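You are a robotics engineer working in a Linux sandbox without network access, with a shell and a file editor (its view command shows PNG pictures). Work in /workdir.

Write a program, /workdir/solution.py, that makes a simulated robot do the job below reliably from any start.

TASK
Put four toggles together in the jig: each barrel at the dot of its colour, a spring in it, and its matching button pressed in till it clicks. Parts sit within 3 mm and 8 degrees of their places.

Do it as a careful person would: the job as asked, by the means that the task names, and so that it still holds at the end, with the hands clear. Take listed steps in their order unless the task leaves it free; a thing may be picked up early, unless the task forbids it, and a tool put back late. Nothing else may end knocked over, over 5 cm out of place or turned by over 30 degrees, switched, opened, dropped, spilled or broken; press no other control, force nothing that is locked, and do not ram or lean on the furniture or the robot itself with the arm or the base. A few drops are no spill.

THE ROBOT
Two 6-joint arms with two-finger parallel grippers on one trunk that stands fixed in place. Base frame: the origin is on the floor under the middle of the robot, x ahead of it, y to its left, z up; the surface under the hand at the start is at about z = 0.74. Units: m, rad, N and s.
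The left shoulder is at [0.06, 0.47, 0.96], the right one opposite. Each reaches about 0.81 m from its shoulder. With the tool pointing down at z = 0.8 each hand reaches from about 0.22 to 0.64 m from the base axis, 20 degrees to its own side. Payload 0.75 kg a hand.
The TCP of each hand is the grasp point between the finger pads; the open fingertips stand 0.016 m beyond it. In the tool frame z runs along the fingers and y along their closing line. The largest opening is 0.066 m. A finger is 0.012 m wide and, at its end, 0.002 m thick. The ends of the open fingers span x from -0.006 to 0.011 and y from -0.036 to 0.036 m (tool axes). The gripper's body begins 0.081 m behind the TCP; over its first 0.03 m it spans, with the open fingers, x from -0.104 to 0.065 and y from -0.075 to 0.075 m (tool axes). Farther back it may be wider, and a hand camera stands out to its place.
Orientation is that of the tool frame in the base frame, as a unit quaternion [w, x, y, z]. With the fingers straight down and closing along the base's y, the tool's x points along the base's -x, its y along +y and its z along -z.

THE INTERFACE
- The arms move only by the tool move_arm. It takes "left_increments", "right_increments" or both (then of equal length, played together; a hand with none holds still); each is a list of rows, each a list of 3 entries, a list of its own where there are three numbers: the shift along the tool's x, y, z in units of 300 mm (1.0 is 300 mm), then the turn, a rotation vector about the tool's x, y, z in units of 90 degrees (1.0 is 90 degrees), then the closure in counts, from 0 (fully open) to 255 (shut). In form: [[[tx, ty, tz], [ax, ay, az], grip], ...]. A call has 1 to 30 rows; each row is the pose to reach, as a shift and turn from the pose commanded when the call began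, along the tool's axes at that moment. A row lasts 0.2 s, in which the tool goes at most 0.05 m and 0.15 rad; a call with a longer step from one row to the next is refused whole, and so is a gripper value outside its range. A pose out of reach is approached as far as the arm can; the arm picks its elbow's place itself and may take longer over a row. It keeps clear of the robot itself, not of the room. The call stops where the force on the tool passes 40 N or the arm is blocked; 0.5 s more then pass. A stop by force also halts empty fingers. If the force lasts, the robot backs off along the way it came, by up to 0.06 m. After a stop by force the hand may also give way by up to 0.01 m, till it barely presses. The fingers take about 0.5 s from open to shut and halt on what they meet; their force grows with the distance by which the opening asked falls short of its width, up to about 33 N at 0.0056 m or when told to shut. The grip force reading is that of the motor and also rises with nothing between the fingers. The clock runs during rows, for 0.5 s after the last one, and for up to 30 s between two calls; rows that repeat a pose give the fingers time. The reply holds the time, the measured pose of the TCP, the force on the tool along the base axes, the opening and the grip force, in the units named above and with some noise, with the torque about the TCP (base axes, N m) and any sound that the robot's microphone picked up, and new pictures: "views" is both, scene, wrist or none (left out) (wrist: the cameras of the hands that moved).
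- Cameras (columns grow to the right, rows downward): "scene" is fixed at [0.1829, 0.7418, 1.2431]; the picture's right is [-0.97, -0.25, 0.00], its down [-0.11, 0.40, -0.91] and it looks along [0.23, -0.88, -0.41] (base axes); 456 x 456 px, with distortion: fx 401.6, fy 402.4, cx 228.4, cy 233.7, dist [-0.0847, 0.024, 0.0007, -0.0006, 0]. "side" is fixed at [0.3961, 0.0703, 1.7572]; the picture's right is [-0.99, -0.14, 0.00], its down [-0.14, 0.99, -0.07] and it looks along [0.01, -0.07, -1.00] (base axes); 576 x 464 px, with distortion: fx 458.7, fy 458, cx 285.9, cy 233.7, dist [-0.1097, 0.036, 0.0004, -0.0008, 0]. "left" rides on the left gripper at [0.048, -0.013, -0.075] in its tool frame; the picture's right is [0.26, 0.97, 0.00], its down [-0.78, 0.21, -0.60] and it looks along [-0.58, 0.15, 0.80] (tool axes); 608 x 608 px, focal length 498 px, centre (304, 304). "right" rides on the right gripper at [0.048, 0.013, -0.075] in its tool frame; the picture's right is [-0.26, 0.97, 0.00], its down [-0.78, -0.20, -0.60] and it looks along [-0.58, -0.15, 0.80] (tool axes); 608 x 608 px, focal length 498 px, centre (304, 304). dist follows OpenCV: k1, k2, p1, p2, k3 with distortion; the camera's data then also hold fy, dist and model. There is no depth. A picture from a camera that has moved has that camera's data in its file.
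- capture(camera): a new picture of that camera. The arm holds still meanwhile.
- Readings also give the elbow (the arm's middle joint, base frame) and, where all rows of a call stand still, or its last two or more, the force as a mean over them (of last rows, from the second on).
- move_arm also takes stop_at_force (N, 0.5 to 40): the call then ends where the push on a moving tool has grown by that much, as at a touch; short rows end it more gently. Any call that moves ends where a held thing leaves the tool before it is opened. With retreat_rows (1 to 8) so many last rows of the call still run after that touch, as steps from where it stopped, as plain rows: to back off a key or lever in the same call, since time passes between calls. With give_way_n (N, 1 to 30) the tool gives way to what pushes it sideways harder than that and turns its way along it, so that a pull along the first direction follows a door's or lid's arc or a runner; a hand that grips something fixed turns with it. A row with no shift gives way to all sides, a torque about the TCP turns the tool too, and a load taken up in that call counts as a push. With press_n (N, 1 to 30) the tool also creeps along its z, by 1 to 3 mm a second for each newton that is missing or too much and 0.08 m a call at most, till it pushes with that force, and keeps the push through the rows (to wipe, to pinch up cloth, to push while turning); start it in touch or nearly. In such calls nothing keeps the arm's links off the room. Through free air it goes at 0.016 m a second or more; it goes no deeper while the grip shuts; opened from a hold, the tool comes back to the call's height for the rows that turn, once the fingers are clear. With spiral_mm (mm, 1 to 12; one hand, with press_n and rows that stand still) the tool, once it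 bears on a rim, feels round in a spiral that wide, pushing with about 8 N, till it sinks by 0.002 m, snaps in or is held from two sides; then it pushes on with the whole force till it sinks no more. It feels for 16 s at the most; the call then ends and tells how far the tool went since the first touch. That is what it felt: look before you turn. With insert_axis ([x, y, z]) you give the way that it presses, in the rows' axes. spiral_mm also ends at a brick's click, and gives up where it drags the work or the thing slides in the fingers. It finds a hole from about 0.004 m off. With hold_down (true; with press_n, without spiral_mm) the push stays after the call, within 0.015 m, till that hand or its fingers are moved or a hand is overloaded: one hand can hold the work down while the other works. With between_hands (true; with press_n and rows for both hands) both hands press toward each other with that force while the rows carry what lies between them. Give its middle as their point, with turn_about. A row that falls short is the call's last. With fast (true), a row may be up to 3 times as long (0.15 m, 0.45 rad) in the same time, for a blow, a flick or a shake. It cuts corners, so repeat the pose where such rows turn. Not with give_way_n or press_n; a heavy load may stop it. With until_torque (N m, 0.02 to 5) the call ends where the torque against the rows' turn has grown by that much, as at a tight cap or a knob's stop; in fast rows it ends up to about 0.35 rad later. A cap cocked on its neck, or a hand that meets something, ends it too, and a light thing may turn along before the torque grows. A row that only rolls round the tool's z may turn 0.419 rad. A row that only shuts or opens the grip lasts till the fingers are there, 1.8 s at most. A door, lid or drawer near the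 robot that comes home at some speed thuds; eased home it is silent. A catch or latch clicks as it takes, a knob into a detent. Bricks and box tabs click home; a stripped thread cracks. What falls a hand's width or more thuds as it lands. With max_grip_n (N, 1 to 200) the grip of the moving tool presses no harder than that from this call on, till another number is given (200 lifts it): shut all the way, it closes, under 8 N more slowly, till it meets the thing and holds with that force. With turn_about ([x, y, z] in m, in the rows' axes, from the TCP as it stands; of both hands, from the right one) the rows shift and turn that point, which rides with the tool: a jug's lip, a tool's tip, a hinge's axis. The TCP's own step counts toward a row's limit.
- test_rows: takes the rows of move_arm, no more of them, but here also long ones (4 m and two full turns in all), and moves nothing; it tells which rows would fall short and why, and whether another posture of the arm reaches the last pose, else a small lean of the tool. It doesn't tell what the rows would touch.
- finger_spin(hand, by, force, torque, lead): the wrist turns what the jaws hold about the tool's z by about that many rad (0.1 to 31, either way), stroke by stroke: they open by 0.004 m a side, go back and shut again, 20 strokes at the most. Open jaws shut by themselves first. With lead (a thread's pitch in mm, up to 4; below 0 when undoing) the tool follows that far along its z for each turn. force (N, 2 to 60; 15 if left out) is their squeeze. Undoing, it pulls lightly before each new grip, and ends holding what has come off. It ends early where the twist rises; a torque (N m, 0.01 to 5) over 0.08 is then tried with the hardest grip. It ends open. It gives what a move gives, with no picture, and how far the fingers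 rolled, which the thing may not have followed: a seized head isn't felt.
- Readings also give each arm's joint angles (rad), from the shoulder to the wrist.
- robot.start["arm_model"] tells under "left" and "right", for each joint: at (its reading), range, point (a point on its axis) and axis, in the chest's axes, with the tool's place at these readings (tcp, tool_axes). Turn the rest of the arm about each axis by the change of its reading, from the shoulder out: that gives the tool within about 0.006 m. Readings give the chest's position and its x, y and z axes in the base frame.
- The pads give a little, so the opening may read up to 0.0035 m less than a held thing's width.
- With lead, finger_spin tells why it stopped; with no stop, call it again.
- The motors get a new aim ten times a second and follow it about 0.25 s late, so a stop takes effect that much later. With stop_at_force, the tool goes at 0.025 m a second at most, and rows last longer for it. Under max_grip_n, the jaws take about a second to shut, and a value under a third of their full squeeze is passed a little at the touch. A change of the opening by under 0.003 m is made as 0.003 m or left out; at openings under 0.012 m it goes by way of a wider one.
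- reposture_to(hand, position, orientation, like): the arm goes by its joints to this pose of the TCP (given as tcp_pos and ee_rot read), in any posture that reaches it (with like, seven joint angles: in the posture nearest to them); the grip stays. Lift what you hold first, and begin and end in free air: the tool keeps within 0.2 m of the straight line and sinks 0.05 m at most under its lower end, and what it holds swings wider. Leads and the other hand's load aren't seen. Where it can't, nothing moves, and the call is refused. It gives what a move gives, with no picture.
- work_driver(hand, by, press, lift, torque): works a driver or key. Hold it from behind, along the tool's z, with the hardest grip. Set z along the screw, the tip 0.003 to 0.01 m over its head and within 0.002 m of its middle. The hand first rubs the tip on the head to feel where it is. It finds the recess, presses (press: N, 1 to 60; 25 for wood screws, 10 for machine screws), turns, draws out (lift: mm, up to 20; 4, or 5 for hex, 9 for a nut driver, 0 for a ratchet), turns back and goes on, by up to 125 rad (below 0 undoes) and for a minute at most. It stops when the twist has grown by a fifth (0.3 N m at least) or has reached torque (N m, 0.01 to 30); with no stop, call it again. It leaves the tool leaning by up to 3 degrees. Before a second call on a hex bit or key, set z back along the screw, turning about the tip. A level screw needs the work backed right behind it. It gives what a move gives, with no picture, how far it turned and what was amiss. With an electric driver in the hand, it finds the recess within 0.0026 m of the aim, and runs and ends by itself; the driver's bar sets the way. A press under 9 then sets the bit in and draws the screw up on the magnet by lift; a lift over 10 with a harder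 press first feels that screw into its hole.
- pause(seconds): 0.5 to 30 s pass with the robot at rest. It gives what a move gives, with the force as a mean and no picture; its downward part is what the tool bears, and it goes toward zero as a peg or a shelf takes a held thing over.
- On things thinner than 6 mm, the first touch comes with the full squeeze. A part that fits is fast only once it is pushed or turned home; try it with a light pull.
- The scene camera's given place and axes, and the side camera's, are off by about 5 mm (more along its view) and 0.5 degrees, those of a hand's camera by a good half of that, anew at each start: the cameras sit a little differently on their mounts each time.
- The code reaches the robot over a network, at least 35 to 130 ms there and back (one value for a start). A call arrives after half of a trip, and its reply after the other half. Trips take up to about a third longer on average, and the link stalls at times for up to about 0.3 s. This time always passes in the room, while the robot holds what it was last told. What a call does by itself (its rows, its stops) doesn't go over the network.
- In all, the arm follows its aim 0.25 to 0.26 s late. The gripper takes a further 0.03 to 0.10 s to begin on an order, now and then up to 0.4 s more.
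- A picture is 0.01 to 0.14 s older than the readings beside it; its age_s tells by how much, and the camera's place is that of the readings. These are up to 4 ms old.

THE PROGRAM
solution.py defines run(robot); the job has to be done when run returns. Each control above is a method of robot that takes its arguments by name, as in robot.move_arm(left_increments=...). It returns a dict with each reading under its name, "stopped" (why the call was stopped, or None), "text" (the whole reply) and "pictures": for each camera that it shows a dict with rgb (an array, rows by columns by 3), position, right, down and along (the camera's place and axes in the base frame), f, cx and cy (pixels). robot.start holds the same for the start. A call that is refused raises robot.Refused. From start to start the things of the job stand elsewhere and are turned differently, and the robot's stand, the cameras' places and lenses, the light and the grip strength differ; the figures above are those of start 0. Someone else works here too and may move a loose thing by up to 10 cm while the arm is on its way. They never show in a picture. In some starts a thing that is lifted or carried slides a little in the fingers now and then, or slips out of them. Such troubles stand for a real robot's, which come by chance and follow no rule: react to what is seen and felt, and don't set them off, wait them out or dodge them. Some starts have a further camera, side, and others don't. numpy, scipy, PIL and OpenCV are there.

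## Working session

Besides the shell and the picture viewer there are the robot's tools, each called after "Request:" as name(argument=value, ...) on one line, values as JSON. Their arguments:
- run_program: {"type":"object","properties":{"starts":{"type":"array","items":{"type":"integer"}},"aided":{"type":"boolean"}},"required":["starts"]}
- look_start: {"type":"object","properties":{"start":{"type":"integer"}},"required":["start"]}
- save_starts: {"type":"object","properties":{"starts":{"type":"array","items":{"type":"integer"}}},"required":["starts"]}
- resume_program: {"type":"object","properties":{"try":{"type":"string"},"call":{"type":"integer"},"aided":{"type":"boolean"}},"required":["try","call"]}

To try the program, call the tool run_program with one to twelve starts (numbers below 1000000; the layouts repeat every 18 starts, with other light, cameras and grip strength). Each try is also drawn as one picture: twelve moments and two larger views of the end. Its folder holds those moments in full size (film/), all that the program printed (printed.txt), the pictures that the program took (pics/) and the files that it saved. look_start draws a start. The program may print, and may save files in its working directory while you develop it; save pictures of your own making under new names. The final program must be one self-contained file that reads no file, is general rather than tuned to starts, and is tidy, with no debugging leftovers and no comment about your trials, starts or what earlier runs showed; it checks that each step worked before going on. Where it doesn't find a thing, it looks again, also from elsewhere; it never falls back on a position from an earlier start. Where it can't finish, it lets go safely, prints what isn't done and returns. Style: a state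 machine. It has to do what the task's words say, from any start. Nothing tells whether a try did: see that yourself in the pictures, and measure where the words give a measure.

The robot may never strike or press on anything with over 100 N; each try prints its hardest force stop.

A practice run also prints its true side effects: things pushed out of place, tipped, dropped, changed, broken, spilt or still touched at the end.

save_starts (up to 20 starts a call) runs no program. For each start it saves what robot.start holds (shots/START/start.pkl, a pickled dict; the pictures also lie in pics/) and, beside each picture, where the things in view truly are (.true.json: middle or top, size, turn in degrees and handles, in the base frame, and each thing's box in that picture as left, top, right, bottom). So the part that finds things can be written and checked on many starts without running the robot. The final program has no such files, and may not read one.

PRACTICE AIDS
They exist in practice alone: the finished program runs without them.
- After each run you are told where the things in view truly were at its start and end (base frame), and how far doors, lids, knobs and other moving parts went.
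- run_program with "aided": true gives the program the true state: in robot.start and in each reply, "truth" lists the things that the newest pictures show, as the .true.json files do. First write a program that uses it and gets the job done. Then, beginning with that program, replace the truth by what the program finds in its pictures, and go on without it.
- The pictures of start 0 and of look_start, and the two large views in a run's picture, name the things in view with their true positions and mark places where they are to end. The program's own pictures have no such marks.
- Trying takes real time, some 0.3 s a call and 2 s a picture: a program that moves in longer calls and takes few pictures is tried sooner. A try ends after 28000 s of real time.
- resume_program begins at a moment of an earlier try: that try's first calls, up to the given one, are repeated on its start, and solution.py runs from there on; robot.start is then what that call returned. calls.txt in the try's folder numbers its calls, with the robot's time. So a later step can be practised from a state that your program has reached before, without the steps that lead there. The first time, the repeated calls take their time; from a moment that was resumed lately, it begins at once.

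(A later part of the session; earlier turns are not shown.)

```bash
cd /workdir && grep -n "bu0" runs/024_start2002/trace.txt | head -40; awk '/red button slot 0/{f=1} f' runs/024_start2002/trace.txt | cut -c1-330 | head -90
```

```text
188:bu0:reach call 305 real 389
190:bu0:grasp call 306 real 391
193:bu0:set_down call 313 real 397
198:bu0:reach call 323 real 409
200:bu0:survey call 327 real 414
203:bu0:reach call 347 real 457
205:bu0:grasp call 349 real 461
208:bu0:survey call 355 real 466
210:bu0:examine call 372 real 503
236:bu0:survey call 402 real 539
238:bu0:examine call 419 real 575
264:bu0:survey call 450 real 608
266:bu0:examine call 467 real 640
292:bu0:survey call 498 real 673
== red button slot 0 right cost 1.4 yaw -9>90 tilt 15>15 w23 VIA [360.  -60.  753.8] y0 t0
bu0:reach call 305 real 389
    measure red button [ 411.5 -194.8  759. ] y-98 t0 k5 s0.87 | err[ 2.5  0.2 -0. ] dy1 tt0
bu0:grasp call 306 real 391
    settle [ 0.2 -0.8  0.3]
    measure red button [ 412.2 -195.2  759.4] y-98 t0 k5 s0.84 | err[ 3.2 -0.2  0.4] dy1 tt0
bu0:set_down call 313 real 397
    in_fingers d [ 0.5  0.1 -0.9  0.8 -0.7  0.1] s1 w21.7 | err[ 1.2  0.8 -0.6] dy-0 tt1
    settle [1.4 1.1 1.9]
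    lower F3 miss [-0.3  0.7 -0. ] force [0.9 0.  4.3]
== red button slot 0 left cost 0.2 yaw -90>1 tilt 25>25 w23 
bu0:reach call 323 real 409
    measure red button [360.  -60.  753.8] y180 t0 k0 s0.00 | err[53.  33.  -0.2] dy-1 tt0
bu0:survey call 327 real 414
    take_stock ybu [ 466 -153] 0.92; gbu [ 418 -146] 0.91; rbu [309 -93] 0.88; bbu [ 459 -201] 0.87
== red button slot 0 left cost 0.2 yaw -87>1 tilt 25>25 w23 
bu0:reach call 347 real 457
    measure red button [305.9 -86.1 758.6] y-178 t0 k5 s0.83 | err[-1.1  6.9  4.6] dy1 tt0
bu0:grasp call 349 real 461
    settle [-0.2  0.1 -0.7]
    measure red button [306.8 -85.1 758.5] y-174 t0 k5 s0.85 | err[-0.2  7.9  4.5] dy5 tt0
bu0:survey call 355 real 466
    take_stock rbu [ 325 -106] 0.93 L?; gbu [ 417 -147] 0.91; ybu [ 465 -154] 0.89; bbu [ 458 -202] 0.87
bu0:examine call 372 real 503
    identify n3 red button [ 325.7 -107.2  750.5] y102 t79 k0 s0.82 | err[ 1.7 -0.2  0.5] dy-5 tt80
    can_reach NO right [ 328.5 -116.7  752.3] y106 t146 right hand would fall short: row 5, 6 (row 5: joint 6 at its end (1 is at the shoulder); short by 0.002 m and 1.728 rad; another posture of the arm reaches the last pose)
    can_reach NO right [ 328.5 -116.7  752.3] y106 t146 right hand would fall short: row 5, 6 (row 5: joint 6 at its end (1 is at the shoulder); short by 0.002 m and 1.728 rad; another posture of the arm reaches the last pose)
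    can_reach NO right [ 328.5 -116.7  752.3] y106 t146 right hand would fall short: row 5, 6 (row 5: joint 6 at its end (1 is at the shoulder); short by 0.002 m and 1.728 rad; another posture of the arm reaches the last pose)
    can_reach NO right [ 328.5 -116.7  752.3] y106 t146 right hand would fall short: row 5, 6 (row 5: joint 6 at its end (1 is at the shoulder); short by 0.002 m and 1.728 rad; another posture of the arm reaches the last pose)
    can_reach NO right [ 328.5 -116.7  752.3] y106 t146 right hand would fall short: row 5, 6 (row 5: joint 6 at its end (1 is at the shoulder); short by 0.002 m and 1.728 rad; another posture of the arm reaches the last pose)
    can_reach NO right [ 328.5 -116.7  752.3] y106 t146 right hand would fall short: row 5, 6 (row 5: joint 6 at its end (1 is at the shoulder); short by 0.002 m and 1.728 rad; another posture of the arm reaches the last pose)
    can_reach NO right [ 328.5 -116.7  752.3] y106 t146 right hand would fall short: row 5, 6 (row 5: joint 6 at its end (1 is at the shoulder); short by 0.002 m and 1.728 rad; another posture of the arm reaches the last pose)
    can_reach NO right [ 328.5 -116.7  752.3] y106 t146 right hand would fall short: row 5, 6 (row 5: joint 6 at its end (1 is at the shoulder); short by 0.002 m and 1.728 rad; another posture of the arm reaches the last pose)
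    can_reach NO right [ 328.5 -116.7  752.3] y106 t146 right hand would fall short: row 5, 6 (row 5: joint 6 at its end (1 is at the shoulder); short by 0.002 m and 1.728 rad; another posture of the arm reaches the last pose)
    can_reach NO right [ 328.5 -116.7  752.3] y106 t146 right hand would fall short: row 5, 6 (row 5: joint 6 at its end (1 is at the shoulder); short by 0.002 m and 1.728 rad; another posture of the arm reaches the last pose)
    can_reach NO right [ 328.5 -116.7  752.3] y106 t146 right hand would fall short: row 5, 6 (row 5: joint 6 at its end (1 is at the shoulder); short by 0.002 m and 1.728 rad; another posture of the arm reaches the last pose)
    can_reach NO right [ 328.5 -116.7  752.3] y106 t146 right hand would fall short: row 5, 6 (row 5: joint 6 at its end (1 is at the shoulder); short by 0.002 m and 1.728 rad; another posture of the arm reaches the last pose)
    can_reach NO right [ 328.5 -116.7  752.3] y106 t151 right hand would fall short: row 5, 6 (row 5: joint 6 at its end (1 is at the shoulder); short by 0.002 m and 1.623 rad; another posture of the arm reaches the last pose)
    can_reach NO right [ 328.5 -116.7  752.3] y106 t146 right hand would fall short: row 5, 6 (row 5: joint 6 at its end (1 is at the shoulder); short by 0.002 m and 1.728 rad; another posture of the arm reaches the last pose)
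    can_reach NO right [ 328.5 -116.7  752.3] y106 t151 right hand would fall short: row 5, 6 (row 5: joint 6 at its end (1 is at the shoulder); short by 0.002 m and 1.623 rad; another posture of the arm reaches the last pose)
    can_reach NO right [ 328.5 -116.7  752.3] y106 t146 right hand would fall short: row 5, 6 (row 5: joint 6 at its end (1 is at the shoulder); short by 0.002 m and 1.728 rad; another posture of the arm reaches the last pose)
    can_reach NO right [ 328.5 -116.7  752.3] y106 t151 right hand would fall short: row 5, 6 (row 5: joint 6 at its end (1 is at the shoulder); short by 0.002 m and 1.623 rad; another posture of the arm reaches the last pose)
    can_reach NO right [ 328.5 -116.7  752.3] y106 t146 right hand would fall short: row 5, 6 (row 5: joint 6 at its end (1 is at the shoulder); short by 0.002 m and 1.728 rad; another posture of the arm reaches the last pose)
    can_reach NO right [ 328.5 -116.7  752.3] y106 t151 right hand would fall short: row 5, 6 (row 5: joint 6 at its end (1 is at the shoulder); short by 0.002 m and 1.623 rad; another posture of the arm reaches the last pose)
    can_reach NO right [ 328.5 -116.7  752.3] y106 t146 right hand would fall short: row 5, 6 (row 5: joint 6 at its end (1 is at the shoulder); short by 0.002 m and 1.728 rad; another posture of the arm reaches the last pose)
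    can_reach NO right [ 328.5 -116.7  752.3] y106 t151 right hand would fall short: row 5, 6 (row 5: joint 6 at its end (1 is at the shoulder); short by 0.002 m and 1.623 rad; another posture of the arm reaches the last pose)
    can_reach NO right [ 328.5 -116.7  752.3] y106 t146 right hand would fall short: row 5, 6 (row 5: joint 6 at its end (1 is at the shoulder); short by 0.002 m and 1.728 rad; another posture of the arm reaches the last pose)
    can_reach NO right [ 328.5 -116.7  752.3] y106 t151 right hand would fall short: row 5, 6 (row 5: joint 6 at its end (1 is at the shoulder); short by 0.002 m and 1.623 rad; another posture of the arm reaches the last pose)
    can_reach NO right [ 328.5 -116.7  752.3] y106 t151 right hand would fall short: row 5, 6 (row 5: joint 6 at its end (1 is at the shoulder); short by 0.002 m and 1.623 rad; another posture of the arm reaches the last pose)
bu0:survey call 402 real 539
    take_stock gbu [ 416 -148] 0.92; ybu [ 464 -155] 0.91; bbu [ 459 -200] 0.90; rbu [ 324 -107] 0.82 L?
bu0:examine call 419 real 575
    identify n3 red button [ 325.6 -107.2  750.5] y109 t79 k0 s0.85 | err[ 1.6 -0.2  0.5] dy2 tt80
    can_reach NO right [ 328.4 -116.7  752.4] y107 t146 right hand would fall short: row 5, 6 (row 5: joint 6 at its end (1 is at the shoulder); short by 0.002 m and 1.71 rad; another posture of the arm reaches the last pose)
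    can_reach NO right [ 328.4 -116.7  752.4] y107 t146 right hand would fall short: row 5, 6 (row 5: joint 6 at its end (1 is at the shoulder); short by 0.002 m and 1.71 rad; another posture of the arm reaches the last pose)
    can_reach NO right [ 328.4 -116.7  752.4] y107 t146 right hand would fall short: row 5, 6 (row 5: joint 6 at its end (1 is at the shoulder); short by 0.002 m and 1.71 rad; another posture of the arm reaches the last pose)
    can_reach NO right [ 328.4 -116.7  752.4] y107 t146 right hand would fall short: row 5, 6 (row 5: joint 6 at its end (1 is at the shoulder); short by 0.002 m and 1.71 rad; another posture of the arm reaches the last pose)
    can_reach NO right [ 328.4 -116.7  752.4] y107 t146 right hand would fall short: row 5, 6 (row 5: joint 6 at its end (1 is at the shoulder); short by 0.002 m and 1.71 rad; another posture of the arm reaches the last pose)
    can_reach NO right [ 328.4 -116.7  752.4] y107 t146 right hand would fall short: row 5, 6 (row 5: joint 6 at its end (1 is at the shoulder); short by 0.002 m and 1.71 rad; another posture of the arm reaches the last pose)
    can_reach NO right [ 328.4 -116.7  752.4] y107 t146 right hand would fall short: row 5, 6 (row 5: joint 6 at its end (1 is at the shoulder); short by 0.002 m and 1.71 rad; another posture of the arm reaches the last pose)
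    can_reach NO right [ 328.4 -116.7  752.4] y107 t146 right hand would fall short: row 5, 6 (row 5: joint 6 at its end (1 is at the shoulder); short by 0.002 m and 1.71 rad; another posture of the arm reaches the last pose)
    can_reach NO right [ 328.4 -116.7  752.4] y107 t146 right hand would fall short: row 5, 6 (row 5: joint 6 at its end (1 is at the shoulder); short by 0.002 m and 1.71 rad; another posture of the arm reaches the last pose)
    can_reach NO right [ 328.4 -116.7  752.4] y107 t146 right hand would fall short: row 5, 6 (row 5: joint 6 at its end (1 is at the shoulder); short by 0.002 m and 1.71 rad; another posture of the arm reaches the last pose)
    can_reach NO right [ 328.4 -116.7  752.4] y107 t146 right hand would fall short: row 5, 6 (row 5: joint 6 at its end (1 is at the shoulder); short by 0.002 m and 1.71 rad; another posture of the arm reaches the last pose)
    can_reach NO right [ 328.4 -116.7  752.4] y107 t146 right hand would fall short: row 5, 6 (row 5: joint 6 at its end (1 is at the shoulder); short by 0.002 m and 1.71 rad; another posture of the arm reaches the last pose)
    can_reach NO right [ 328.4 -116.7  752.4] y107 t151 right hand would fall short: row 5, 6 (row 5: joint 6 at its end (1 is at the shoulder); short by 0.002 m and 1.623 rad; another posture of the arm reaches the last pose)
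    can_reach NO right [ 328.4 -116.7  752.4] y107 t146 right hand would fall short: row 5, 6 (row 5: joint 6 at its end (1 is at the shoulder); short by 0.002 m and 1.71 rad; another posture of the arm reaches the last pose)
    can_reach NO right [ 328.4 -116.7  752.4] y107 t151 right hand would fall short: row 5, 6 (row 5: joint 6 at its end (1 is at the shoulder); short by 0.002 m and 1.623 rad; another posture of the arm reaches the last pose)
    can_reach NO right [ 328.4 -116.7  752.4] y107 t151 right hand would fall short: row 5, 6 (row 5: joint 6 at its end (1 is at the shoulder); short by 0.002 m and 1.623 rad; another posture of the arm reaches the last pose)
    can_reach NO right [ 328.4 -116.7  752.4] y107 t146 right hand would fall short: row 5, 6 (row 5: joint 6 at its end (1 is at the shoulder); short by 0.002 m and 1.71 rad; another posture of the arm reaches the last pose)
    can_reach NO right [ 328.4 -116.7  752.4] y107 t146 right hand would fall short: row 5, 6 (row 5: joint 6 at its end (1 is at the shoulder); short by 0.002 m and 1.71 rad; another posture of the arm reaches the last pose)
    can_reach NO right [ 328.4 -116.7  752.4] y107 t151 right hand would fall short: row 5, 6 (row 5: joint 6 at its end (1 is at the shoulder); short by 0.002 m and 1.623 rad; another posture of the arm reaches the last pose)
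    can_reach NO right [ 328.4 -116.7  752.4] y107 t146 right hand would fall short: row 5, 6 (row 5: joint 6 at its end (1 is at the shoulder); short by 0.002 m and 1.71 rad; another posture of the arm reaches the last pose)
    can_reach NO right [ 328.4 -116.7  752.4] y107 t146 right hand would fall short: row 5, 6 (row 5: joint 6 at its end (1 is at the shoulder); short by 0.002 m and 1.71 rad; another posture of the arm reaches the last pose)
    can_reach NO right [ 328.4 -116.7  752.4] y107 t151 right hand would fall short: row 5, 6 (row 5: joint 6 at its end (1 is at the shoulder); short by 0.002 m and 1.623 rad; another posture of the arm reaches the last pose)
    can_reach NO right [ 328.4 -116.7  752.4] y107 t151 right hand would fall short: row 5, 6 (row 5: joint 6 at its end (1 is at the shoulder); short by 0.002 m and 1.623 rad; another posture of the arm reaches the last pose)
    can_reach NO right [ 328.4 -116.7  752.4] y107 t151 right hand would fall short: row 5, 6 (row 5: joint 6 at its end (1 is at the shoulder); short by 0.002 m and 1.623 rad; another posture of the arm reaches the last pose)
bu0:survey call 450 real 608
    take_stock ybu [ 463 -155] 0.92; gbu [ 416 -148] 0.91; bbu [ 459 -202] 0.89; rbu [ 324 -107] 0.70 L?
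bu0:examine call 467 real 640
    identify n3 red button [ 325.7 -107.3  750.4] y105 t79 k0 s0.85 | err[ 1.7 -0.3  0.4] dy-2 tt80
    can_reach NO right [ 328.4 -116.8  752.3] y106 t146 right hand would fall short: row 5, 6 (row 5: joint 6 at its end (1 is at the shoulder); short by 0.002 m and 1.71 rad; another posture of the arm reaches the last pose)
    can_reach NO right [ 328.4 -116.8  752.3] y106 t146 right hand would fall short: row 5, 6 (row 5: joint 6 at its end (1 is at the shoulder); short by 0.002 m and 1.71 rad; another posture of the arm reaches the last pose)
    can_reach NO right [ 328.4 -116.8  752.3] y106 t146 right hand would fall short: row 5, 6 (row 5: joint 6 at its end (1 is at the shoulder); short by 0.002 m and 1.71 rad; another posture of the arm reaches the last pose)
    can_reach NO right [ 328.4 -116.8  752.3] y106 t146 right hand would fall short: row 5, 6 (row 5: joint 6 at its end (1 is at the shoulder); short by 0.002 m and 1.71 rad; another posture of the arm reaches the last pose)
    can_reach NO right [ 328.4 -116.8  752.3] y106 t146 right hand would fall short: row 5, 6 (row 5: joint 6 at its end (1 is at the shoulder); short by 0.002 m and 1.71 rad; another posture of the arm reaches the last pose)
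    can_reach NO right [ 328.4 -116.8  752.3] y106 t146 right hand would fall short: row 5, 6 (row 5: joint 6 at its end (1 is at the shoulder); short by 0.002 m and 1.71 rad; another posture of the arm reaches the last pose)
    can_reach NO right [ 328.4 -116.8  752.3] y106 t146 right hand would fall short: row 5, 6 (row 5: joint 6 at its end (1 is at the shoulder); short by 0.002 m and 1.71 rad; another posture of the arm reaches the last pose)
    can_reach NO right [ 328.4 -116.8  752.3] y106 t146 right hand would fall short: row 5, 6 (row 5: joint 6 at its end (1 is at the shoulder); short by 0.002 m and 1.71 rad; another posture of the arm reaches the last pose)
    can_reach NO right [ 328.4 -116.8  752.3] y106 t146 right hand would fall short: row 5, 6 (row 5: joint 6 at its end (1 is at the shoulder); short by 0.002 m and 1.71 rad; another posture of the arm reaches the last pose)
```

```bash
cd /workdir && cat src/10_head.py src/20_arm.py src/60_plan.py
```

```text
"""Puts four toggles together in the jig: barrels first, then springs, then buttons.

All places are kept in one frame that is tied to the jig. Each arm learns its joint offsets
by looking at the jig, and every grasp and insertion is measured by that arm's own camera.
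"""
import collections
import contextlib
import enum
import functools
import itertools
import re
from dataclasses import dataclass, replace

import cv2
import numpy as np
from scipy.optimize import least_squares
from scipy.spatial.transform import Rotation

MM = 0.001
DEG = np.pi / 180
TABLE = 0.74
COLOURS = ("red", "yellow", "green", "blue")


# ---------------------------------------------------------------- poses (4 x 4, also in stacks)

def move(x=0.0, y=0.0, z=0.0):
    x, y, z = np.broadcast_arrays(x, y, z)
    pose = np.tile(np.eye(4), x.shape + (1, 1))
    pose[..., :3, 3] = np.stack([x, y, z], -1)
    return pose


def turn(axis, angle):
    i, j = {"x": (1, 2), "y": (2, 0), "z": (0, 1)}[axis]
    pose = np.tile(np.eye(4), np.shape(angle) + (1, 1))
    pose[..., i, i] = pose[..., j, j] = np.cos(angle)
    pose[..., j, i] = np.sin(angle)
    pose[..., i, j] = -np.sin(angle)
    return pose


def pose_of(step):
    """The pose given by a shift and a rotation vector."""
    pose = np.eye(4)
    pose[:3, :3] = cv2.Rodrigues(np.array(step[3:], float))[0]
    pose[:3, 3] = step[:3]
    return pose


def step_of(pose):
    return np.r_[pose[:3, 3], Rotation.from_matrix(pose[:3, :3]).as_rotvec()]


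def inverse(pose):
    return np.linalg.inv(pose)


def apply(pose, points):
    return np.asarray(points) @ np.swapaxes(pose[..., :3, :3], -1, -2) + (
        pose[:3, 3] if pose.ndim == 2 else pose[..., None, :3, 3])


def place_of(pose):
    return pose[..., :3, 3]


def likeness(poses, pose):
    """How alike some poses are turned to another: 3 if just the same, 1 at right angles."""
    return (poses[..., :3, :3] * pose[:3, :3]).sum((-2, -1))


def pointing(yaw, tilt):
    """A hand that points down, leaning by tilt so that its fingers reach out towards yaw."""
    return turn("z", yaw) @ turn("y", np.pi - np.asarray(tilt))


def norm(vectors):
    return np.linalg.norm(vectors, axis=-1)


def grid(*axes):
    return np.array(list(itertools.product(*axes)), float)


def robust_solve(errors, start, sigma, scale, rounds=3):
    """Gauss-Newton with Cauchy weights on the errors and a normal prior around zero."""
    x = np.array(start, float)
    for _ in range(rounds):
        now = errors(x)
        slope = np.array([(errors(x + step) - now) / 1e-5 for step in np.eye(len(x)) * 1e-5]).T
        weight = 1 / (1 + (now / scale) ** 2)
        x -= np.linalg.solve(slope.T @ (slope * weight[:, None]) + np.diag(1 / sigma ** 2),
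                             slope.T @ (weight * now) + x / sigma ** 2)
    return x


# ---------------------------------------------------------------- the arms

UPPER_ARM = np.array([0.0595, 0.3])
FOREARM = 0.3
WRIST_TO_TCP = 0.2
FULL_OPENING = 0.066
PINCH = move(3 * MM, 0, 14.5 * MM)  # the hand's frame: where the fingertips meet, from the TCP
JOINT_SAG = np.array([0, 25, -2, 0, 4, 0]) * 1e-3  # reading less command, apart from friction
JOINT_FRICTION = np.array([1.5, 15, 5, 3, 2, 3]) * 1e-3  # how far a moving joint trails its command
JOINT_STIFFNESS = np.array([300, 300, 250, 130, 130, 60])  # N m per rad
HAND_BODY = np.vstack([grid(np.linspace(-107, 62, 9), np.linspace(-75, 75, 8), [-95]),
                       grid([-107, 62], np.linspace(-75, 75, 8), [-126]),
                       grid([61], np.linspace(-36, 36, 5), [-77])]) * MM
HAND_BALLS = np.vstack([grid([-1], [-34, 34], [-32], [56]), grid([-2], [-34, 34], [-102], [79]),
                        [-106, 0, -140, 50]]) * MM  # middles and radii of what the robot keeps off its trunk
TRUNK_EDGE = np.array([0.142, 0.818])  # x and z of the trunk's upper front edge


class Interrupted(Exception):
    """A move ended early: by force, by reach, or because the part left the fingers."""


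class Arm:
    def __init__(self, robot, side):
        self.robot, self.side = robot, side
        self.outward = 1 if side == "left" else -1
        self.signs = np.array([-1, 1, 1, -1, 1, -1]) if side == "left" else np.ones(6)
        model = robot.start["arm_model"][side]
        self.shoulder = np.add(robot.start["chest position"], model["point"][1])
        self.limits = np.delete(model["range"], 2, 0).T
        self.offsets, self.base, self.pinch = np.zeros(6), np.zeros(3), PINCH
        along = np.array([-0.5772, 0.1528 * self.outward, 0.8022])
        right = np.array([along[1], -along[0], 0]) / norm(along[:2])
        self.mount = inverse(PINCH) @ move(0.048, -0.013 * self.outward, -0.075)
        self.mount[:3, :3] = np.c_[right, np.cross(along, right), along]
        self.opening = FULL_OPENING
        self.tint = np.zeros(3, np.float32)  # the camera's colour cast, as logarithms
        self.heading, self.trim, self.sag = np.zeros(6), np.zeros(6), JOINT_SAG
        self.adrift, self.heard_click = True, False
        self.read(robot.start)
        self.aim = self.command = self.joints

    def forward(self, joints):
        """The TCP as the robot reckons it."""
        q = np.moveaxis(np.asarray(joints) * self.signs, -1, 0)
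        return (move(*self.shoulder) @ turn("z", q[0]) @ turn("y", q[1])
                @ move(UPPER_ARM[0], 0, UPPER_ARM[1]) @ turn("y", q[2]) @ move(z=FOREARM)
                @ turn("z", q[3]) @ turn("y", q[4]) @ turn("z", q[5]) @ move(z=WRIST_TO_TCP))

    def hand_at(self, joints):
        return move(*self.base) @ self.forward(joints + self.offsets) @ self.pinch

    def joints_for(self, hand):
        """The readings that put the hand at a pose; not a number where it is out of reach."""
        tcp = hand @ inverse(self.pinch)
        wrist = place_of(tcp) - tcp[..., :3, 2] * WRIST_TO_TCP - self.shoulder - self.base
        upper, crook = norm(UPPER_ARM), np.arctan2(*UPPER_ARM)
        cosine = (norm(wrist) ** 2 - upper ** 2 - FOREARM ** 2) / (2 * upper * FOREARM)
        bend = np.arccos(np.where(np.abs(cosine) < 1, cosine, np.nan))
        waist = np.arctan2(wrist[..., 1], wrist[..., 0])
        lean = (np.arctan2(norm(wrist[..., :2]), wrist[..., 2])
                - np.arctan2(FOREARM * np.sin(bend), upper + FOREARM * np.cos(bend)))
        rest = turn("y", -lean - bend) @ turn("z", -waist) @ tcp
        joints = np.stack([waist, lean - crook, bend + crook,
                           np.arctan2(rest[..., 1, 2], rest[..., 0, 2]),
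                           np.arccos(rest[..., 2, 2].clip(-1, 1)),
                           np.arctan2(rest[..., 2, 1], -rest[..., 2, 0])], -1)
        return joints * self.signs - self.offsets

    def trunk_gap(self, joints):
        beyond = apply(self.forward(joints) @ PINCH, HAND_BALLS[:, :3])[..., ::2] - TRUNK_EDGE
        return (norm(np.maximum(beyond, 0)) - HAND_BALLS[:, 3]).min(-1)

    def strain(self, joints):
        """How awkward a posture is; infinite near a joint's stop, full stretch, a straight wrist or the trunk."""
        elbow, wrist, gap = joints[..., 2], joints[..., 4], self.trunk_gap(joints)
        fine = (((joints > self.limits[0] + 0.1) & (joints < self.limits[1] - 0.1)).all(-1)
                & (elbow > 0.5) & (wrist > 0.3) & (gap > -4 * MM))
        cost = (6 * np.maximum(0, 1.0 - elbow) ** 2 + 4 * np.maximum(0, 0.7 - wrist) ** 2
                + 3 * np.maximum(0, 1 - gap / (20 * MM)) ** 2)
        return np.where(fine, cost + 0.05 * joints[..., 3] ** 2 + 0.05 * joints[..., 5] ** 2, np.inf)

    @property
    def hand(self):
        return self.hand_at(self.joints)

    def read(self, reply):
        """Takes in a reply. The TCP's place refines the joint angles, which are coarser."""
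        joints = np.delete(reply[self.side + "_joint angles"], 2)
        places = place_of(self.forward(joints + np.vstack([np.zeros(6), np.eye(6) * 1e-5])))
        slope = (places[1:] - places[0]) / 1e-5
        miss = reply[self.side + "_tcp_pos"] - places[0]
        self.joints = joints + slope @ np.linalg.solve(slope.T @ slope + 0.01 * np.eye(3), miss)
        self.width = reply[self.side + "_gripper_width"]
        self.heard_click |= "snap" in reply["text"]
        self.reply = reply

    def rows(self, commands):
        steps = [step_of(pose) for pose in inverse(self.forward(self.command)) @ self.forward(commands)]
        grip = int(round(255 * (1 - self.opening / FULL_OPENING)))
        return [[(step[:3] / 0.3).tolist(), (step[3:] / (np.pi / 2)).tolist(), grip] for step in steps]

    def follow(self, path, opening=None, look=False, rest=1, **options):
        """Plays joint angles, one set a row, leading each joint by its sag and friction."""
        if not np.isfinite(path).all():
            raise Interrupted("the way is out of reach")
        if opening is not None:
            self.opening = opening
        commands = [self.command]
        for joints in list(path) + [path[-1]] * rest:
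            self.heading = np.clip(self.heading + (joints - self.aim) / 0.0015, -1, 1)
            self.aim = joints
            commands += self.between(commands[-1], joints - self.sag + JOINT_FRICTION * self.heading, 45 * MM, 0.14)
        del commands[0]
        while commands:
            batch, commands = np.array(commands[:30]), commands[30:]
            if look and not commands:
                options["views"] = "wrist"
            self.read(self.robot.move_arm(**{self.side + "_increments": self.rows(batch)}, **options))
            self.command = batch[-1]
            if self.reply["stopped"] or "out of reach" in self.reply["text"]:
                self.aim = self.command = self.joints
                self.adrift = True
                raise Interrupted(self.reply["stopped"] or "out of reach")
        return View(self) if look else None

    def stay(self, rows=1, **options):
        return self.follow([self.aim], rest=rows - 1, **options)

    def between(self, start, goal, stride=25 * MM, swing=0.09):
        """Evenly spaced joint angles after start, up to goal, so that no row shifts or turns the hand by more."""
        poses = self.forward(np.linspace(start, goal, 9))
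        steps = np.array([step_of(pose) for pose in inverse(poses[:-1]) @ poses[1:]])
        count = np.ceil(8 * max(norm(steps[:, :3]).max() / stride, norm(steps[:, 3:]).max() / swing, 0.01))
        return list(np.linspace(start, goal, int(count) + 1)[1:])

    def line(self, start, goal, rows):
        """Joint angles that take the hand straight from one pose to another."""
        step = step_of(inverse(start) @ goal)
        return list(self.joints_for(np.array([start @ pose_of(step * k / rows) for k in range(1, rows + 1)])))

    def settle(self, hand, tolerance, tries, point=(0, 0, 0), **options):
        """Comes down to a pose, again and again the same way, till a point in the hand is over its place.

        The joints stick and slip, so what they missed by is added to the next try.
        """
        run = self.joints_for(hand) - self.joints_for(move(z=7 * MM) @ hand)
        run = np.sign(run) * np.maximum(np.abs(run), 0.004)
        for attempt in range(0 if self.trim.any() else -1, tries):
            goal = self.joints_for(move(z=5 * MM if attempt < 0 else 0) @ hand)
            start = goal - run + self.trim
            self.follow(self.between(self.aim, start, 12 * MM) + list(start + np.outer([0, 0.4, 0.7, 0.9, 1], run)),
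                        **options)
            miss = apply(self.hand, point) - apply(hand, point)
            if norm(miss[:2]) < tolerance and abs(miss[2]) < 1.5 * MM:
                break
            if attempt < tries - 1:
                gain = max(0.4, 0.65 - 0.15 * attempt)
                self.trim = np.clip(self.trim + (goal - self.joints) * gain, -0.025, 0.025)
        return miss

    def lower(self, hand, force=0.0, rows=3):
        """Goes down to a pose, and beyond it by what the joints give under a push. Gives the miss."""
        goal = self.joints_for(hand)
        heights = self.hand_at(goal + np.vstack([np.zeros(6), np.eye(6) * 1e-5]))[:, 2, 3]
        give = -force * (heights[1:] - heights[0]) / 1e-5 / JOINT_STIFFNESS
        self.follow(list(np.linspace(self.aim, goal + self.trim + give, rows + 1)[1:]))
        return place_of(self.hand) - place_of(hand)

    def rise(self, height, **options):
        """Lifts the hand straight up from where it is, as far as it can reach."""
        here = self.hand
        path = [joints for joints in self.line(here, move(z=height) @ here, int(height / 0.005) + 1)
                if np.isfinite(joints).all()]
        return self.follow(self.between(self.aim, self.joints) + path, **options)

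    def anchor(self):
        """Restates the commanded pose in full, as rows only give changes. Needs free air."""
        tcp = self.forward(self.command)
        x, y, z, w = Rotation.from_matrix(tcp[:3, :3]).as_quat().tolist()
        self.read(self.robot.reposture_to(hand=self.side, position=place_of(tcp).tolist(), orientation=[w, x, y, z],
                                          like=np.insert(self.command, 2, 0).tolist()))
        self.adrift = False

    def can_reach(self, path):
        """Asks the robot whether it would get to all of these joint angles; the way to the first doesn't count."""
        way = np.linspace(self.command, path[0], 6)[1:-1]
        reply = self.robot.test_rows(**{self.side + "_increments": self.rows(np.vstack([way, path]))})
        short_rows = re.findall(r"\d+", reply["text"].partition("short:")[2].partition("(")[0])
        return all(int(row) <= len(way) for row in short_rows)

    def facing(self, target, height, turned):
        """The hand's pose, turned as given and that high over a target, that shows it above the fingers."""
        ray = turned[..., :3, :3] @ self.mount[:3, :3] @ [0, -0.3, 1]
        lens = turned[..., :3, :3] @ place_of(self.mount)
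        spot = target - lens + ray * ((height + lens[..., 2]) / ray[..., 2])[..., None]
        return move(*np.moveaxis(spot, -1, 0)) @ turned


# ---------------------------------------------------------------- where things are, and how to move them

SEAT_HEIGHT = {BARREL: 7 * MM, SPRING: 1 * MM, BUTTON: 24 * MM}  # a seated part's middle over the jig's top
ENTRY_DEPTH = {BARREL: POCKET_DEPTH, SPRING: 31.5 * MM, BUTTON: 14 * MM}  # from touching the rim to being seated
SPRING_DROP = 23.5 * MM  # a spring is let go this far over its seat, with its lower half in the barrel
FINGER_ROOM = 14 * MM  # how much wider than a part the fingers open
CLUTTER = TABLE + 15 * MM  # flat things of no concern reach this high


@dataclass
class Grasp:
    """The hand's pose in a part's frame, how wide the part is there, and how little the grasp is liked."""
    hand: np.ndarray
    width: float
    cost: float


def grasps_of(*holds):
    """Each hold is the fingers' closing way, their height on the part, its width and a cost; any lean goes."""
    leans = [*range(-50, 51, 5), -110, -90, -70, 70, 90, 110, -135, 135]
    return [Grasp(move(z=height * MM) @ pointing(yaw * DEG, lean * DEG), width * MM,
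                  cost + min(((lean - 18) / 28) ** 2, 1.5 + abs(lean - 18) / 70))
            for yaw, height, width, cost in holds for lean in leans]


GRASPS = {BARREL: grasps_of((90, 9, 26, 0), (0, 1.5, 19.1, 0.5)),
          BUTTON: grasps_of((90, 10, 23, 0), (0, 10, 15.7, 0.5)),
          SPRING: grasps_of((0, 4.5, 10.7, 0))}
HALF_TURNS, ALL_TURNS = turn("z", np.array([0, np.pi])), turn("z", np.arange(24) * 15 * DEG)
SYMMETRIES = {BARREL: HALF_TURNS, BUTTON: HALF_TURNS, SPRING: np.vstack([ALL_TURNS, ALL_TURNS @ turn("x", np.pi)])}


@dataclass
class Step:
    """One carry: which arm takes the part at which pose, how it holds it, and where it puts it."""
    cost: float
    arm: Arm
    grasp: Grasp
    start: np.ndarray
    goal: np.ndarray
    final: bool = False  # whether the goal is the part's place, and not a rest on the table


def cheapest(steps):
    return sorted((step for step in steps if np.isfinite(step.cost)), key=lambda step: step.cost)[:12]


def standoff(arm, hand):
    """A pose over a grasp from which the camera sees the whole part."""
    lens = place_of(arm.mount)
    return move(z=16 * MM) @ hand @ move(*lens / norm(lens) * 40 * MM)


def lookout(arm, hand):
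    """A pose beside and over a place of release from which the camera sees past the held part."""
    lens = place_of(arm.mount)
    inward = np.sign(((arm.shoulder - place_of(hand)) * hand[..., :3, 1]).sum(-1))
    return move(z=10 * MM) @ hand @ move(*lens / norm(lens) * 25 * MM) @ move(y=inward * 24 * MM)


class Scene:
    """The jig, the parts that are seated in it and those that are still loose."""

    def __init__(self, jig, order):
        self.jig, self.order = jig, order
        self.card = 45 * MM
        self.loose, self.seated, self.views = [], {}, []
        self.shunned = []  # poses of a hand that did not work
        self.first_views, self.first_parts = [], []  # from when all parts had been found, and none touched

    def material(self, shape, slot):
        return "steel" if shape is SPRING else self.order[slot]

    def seat(self, shape, slot):
        """The pose of a part in its place. Springs and buttons go by their barrel as it stands."""
        if shape is BARREL:
            return self.jig @ move(*POCKETS[slot]) @ move(z=SEAT_HEIGHT[BARREL]) @ turn("z", np.pi / 2)
        return self.seated[BARREL, slot].pose @ move(z=SEAT_HEIGHT[shape] - SEAT_HEIGHT[BARREL])

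    def on_jig(self, spot, margin=5 * MM):
        x, y, _ = apply(inverse(self.jig), spot)
        back, side, front = JIG_OUTLINE[0, 0], JIG_OUTLINE[0, 1] + 25 * MM, JIG_OUTLINE[1, 0]
        return front - margin < x < back + margin and abs(y) < side + margin

    def free_in(self, view, part=None, own=(), dots=True):
        """The pixels in which neither the fingers, the dots nor other known parts hide a part or look like it."""
        frame, hidden = inverse(view.camera), view.blank()
        for dot in DOTS if dots else []:
            paint(hidden, view.pixels(frame @ self.jig, circle(move(*dot), DOT_RADIUS + MM, 16)[:, :3]))
        others = [other for other in self.seated.values() if other.shape is not SPRING]
        if part:
            hidden &= 1 - part.shown.silhouette(view, frame @ part.pose)
            others = [other for other in others + self.loose if other is not part and other not in own and (
                other.material == part.material or (frame @ other.pose)[2, 3] < (frame @ part.pose)[2, 3])]
        return past_parts(view, others) & (1 - grow(hidden, 3))

    def sightings(self, views, materials, fallen):
        """What may be loose parts of some materials; fallen allows for any pose, and on the jig too.

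        Each counts by how well all the views bear it out, less how well the first views showed it already.
        """
        def plausible(spot, on_wood):
            x, y, _ = apply(inverse(self.jig), spot)
            on_card = x > self.card + 10 * MM and abs(y) < 0.15
            return fallen if self.on_jig(spot) else on_wood and not on_card and spot[0] > 0.15 and abs(spot[1]) < 0.6

        looks = [(view, self.free_in(view)) for view in views]
        before = [(view, past_parts(view, self.first_parts)) for view in self.first_views]
        rises = np.subtract([TABLE, HOLDER_TOP, JIG_TOP] if fallen else [TABLE], TABLE)
        guesses = [part.moved(view.ground(view.pixels(inverse(view.camera), part.place), part.place[2] + rise))
                   for view, free in looks for part in parts_in(view, free, materials, fallen, plausible)
                   for rise in rises]
        nows = np.reshape(presence(looks, guesses), (-1, len(rises)))
        found = [guesses[k * len(rises) + np.argmax(now - 2 * rises)] for k, now in enumerate(nows)]
        for part, now, then in zip(found, nows.max(1), presence(before, found)):
            known = alike_near(part, self.first_parts, 12 * MM)
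            part.score = 0.4 * min(part.score, 1) + 0.6 * (now if known else now - then)
        return merge(found)

    def find_card(self, views):
        """Finds how far behind the jig the bare table ends, where the instruction card stands."""
        depths = np.arange(45, 200, 5) * MM
        points = apply(self.jig, grid(depths, np.linspace(-0.1, 0.1, 21), [TABLE - JIG_TOP]))
        wood = seen = 0
        for view in views:
            pixels, free = view.pixels(inverse(view.camera), points), view.past_fingers()
            wood = wood + sample(view.mask("wood") & free, pixels).reshape(len(depths), -1).sum(1)
            seen = seen + sample(free, pixels).reshape(len(depths), -1).sum(1)
        self.card = depths[np.argmin(np.r_[(wood > 0.6 * seen)[:-1], False])]

    def boxes(self, without):
        """The pose and half size of everything that a hand has to keep off."""
        middle, half = JIG_OUTLINE.mean(0), np.ptp(JIG_OUTLINE, axis=0) / 2
        card = self.jig @ move(self.card, 0, TABLE - JIG_TOP) @ turn("y", 25 * DEG) @ move(0.05, 0, 0.15)
        return ([(self.jig @ move(*middle[:2], -0.02), np.r_[half[:2], 0.02]), (card, np.array([0.05, 0.25, 0.17]))]
                + [(part.pose, part.shape.half) for part in self.loose + list(self.seated.values())
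                   if part not in without])

    def room(self, hands, opening, without=(), load=None, floor=TABLE):
        """For each pose of a hand, the least gap between it or its load and anything else."""
        fingers = finger_corners(opening, np.array([0, 6, 13, 21, 30, 42, 58, 75]) * MM).reshape(-1, 3)
        low = fingers if load is None else np.vstack([fingers, load])
        points = apply(hands, np.vstack([low, HAND_BODY]))
        gaps = points[..., 2] - np.r_[np.full(len(low), floor), np.full(len(HAND_BODY), max(floor, CLUTTER))]
        for pose, half in self.boxes(without):
            beyond = np.abs(apply(inverse(pose), points)) - half
            gaps = np.minimum(gaps, np.maximum(np.maximum(beyond[..., 0], beyond[..., 1]), beyond[..., 2]))
        return gaps.min(-1)

    def hand_costs(self, arm, hands, aside, width, without):
        """How hard it is for an arm to take or leave a part with its hand at some poses, coming from aside."""
        costs = np.where(hands[:, 2, 2] < -0.55, arm.strain(arm.joints_for(hands)), np.inf)
        for hand in self.shunned:
            costs += 1.5 * ((norm(place_of(hands) - place_of(hand)) < 15 * MM) & (likeness(hands, hand) > 2.8))
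        fine = np.isfinite(costs)
        if fine.any():
            hands, opening = hands[fine], width + FINGER_ROOM
            gap = np.minimum(self.room(hands, opening, without),
                             self.room(aside(arm, hands), opening, without) - 4 * MM)
            costs[fine] += (np.where(gap > 0.5 * MM, np.maximum(0, 1 - gap / (7 * MM)) * 2, np.inf)
                            + 0.1 * arm.strain(arm.joints_for(move(z=30 * MM) @ hands))
                            + 0.3 * arm.strain(arm.joints_for(aside(arm, hands))))
        return costs

    def best_turns(self, arm, shape, grasp, poses, aside, without):
        """For each pose of a part, the one of its like poses that is easiest with a grasp, and what that costs."""
        alike = np.array(poses)[:, None] @ SYMMETRIES[shape]
        costs = self.hand_costs(arm, alike.reshape(-1, 4, 4) @ grasp.hand, aside, grasp.width, without)
        costs = costs.reshape(alike.shape[:2])
        if shape is SPRING:
            over_barrel = alike[..., 2, 3] > JIG_TOP + SPRING_DROP
            costs += 0.8 * np.abs(alike[..., :3, 0] @ self.jig[:3, 0]) * over_barrel
        return alike[np.arange(len(alike)), costs.argmin(1)], costs.min(1)

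    def steps(self, arms, shape, starts, goals, without):
        """Each possible carry from a start to a goal, with the numbers of the two."""
        for arm, grasp in itertools.product(arms if starts and goals else [], GRASPS[shape]):
            firsts, taking = self.best_turns(arm, shape, grasp, starts, standoff, without)
            if np.isfinite(taking).any():
                lasts, leaving = self.best_turns(arm, shape, grasp, goals, lookout, without)
                for i, j in np.argwhere(np.isfinite(taking[:, None] + leaving)):
                    yield i, j, Step(taking[i] + leaving[j] + grasp.cost, arm, grasp, firsts[i], lasts[j])

    def bare(self, spot):
        """Whether most of the views that show a spot show bare table around it."""
        around = np.vstack([circle(move(*spot), radius * MM, int(4 * radius)) for radius in np.arange(1, 30, 1.5)])
        verdicts = []
        for view in self.views:
            pixels = view.pixels(inverse(view.camera), around[:, :3])
            pixels = pixels[sample(view.past_fingers(6), pixels) > 0]
            if len(pixels) > 0.6 * len(around) and norm(spot - place_of(view.camera)) < 0.5:
                wood, plain = (sample(view.mask(material), pixels).mean() for material in ("wood", "plain"))
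                verdicts.append(wood > 0.96 and plain > 0.98)
        return sum(verdicts) > 0.5 * len(verdicts)

    def rests(self, part, ways):
        """Poses on free spots of the table in which a part can wait for a new grasp."""
        spots = grid(np.arange(0.3, 0.53, 0.02), np.arange(-0.24, 0.21, 0.02), [TABLE])
        taken, chosen = [other.place for other in self.loose if other is not part], []
        for spot in sorted(spots, key=lambda spot: norm(spot[:2] - [0.36, 0])):
            apart = all(norm((other - spot)[:2]) > 45 * MM for other in taken + chosen)
            if len(chosen) < 4 and apart and not self.on_jig(spot, 35 * MM) and self.bare(spot):
                chosen.append(spot)
        return [move(*spot[:2]) @ part.shape.resting(way, TABLE) for spot in chosen for way in ways]

    def best_rest(self, arm, part, held, width):
        """Where an arm can leave a part, as it sits in the fingers: standing if it can, else lying."""
        grasp = Grasp(inverse(held), width, 0)
        for drop, ways in itertools.product((0, 3 * MM, 7 * MM), (standing(part.shape), lying(part.shape))):
            rests = [move(z=drop) @ rest for rest in self.rests(part, ways)]
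            if rests:
                poses, costs = self.best_turns(arm, part.shape, grasp, rests, lookout, [part])
                if np.isfinite(costs).any():
                    return poses[costs.argmin()]
        raise Interrupted("there is no place to set the part down")

    def via(self, arms, part, rests, goals, without):
        """Carries to rests on the table, each with the cost of going on from there to one of some goals."""
        onward = np.full(len(rests), np.inf)
        for i, _, step in self.steps(arms, part.shape, rests, goals, without):
            onward[i] = min(onward[i], step.cost + 1)
        return [replace(step, cost=step.cost + onward[j])
                for _, j, step in self.steps(arms, part.shape, [part.pose], rests, without)]

    def routes(self, arms, part, goal, without):
        """First carries that bring a part towards its goal, best first: straight there, or to a rest on the table."""
        shape = part.shape
        direct = cheapest(replace(step, final=True)
                          for *_, step in self.steps(arms, shape, [part.pose], [goal], without))
        yield from (step for step in direct if step.cost < 2.5)
        rests = self.rests(part, standing(shape))
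        yield from cheapest(direct + self.via(arms, part, rests, [goal], without))
        if not part.upright:
            sides = self.rests(part, lying(shape)[::1 if shape is SPRING else 2])
            yield from cheapest(self.via(arms, part, sides, [goal] + rests[:1], without))
```

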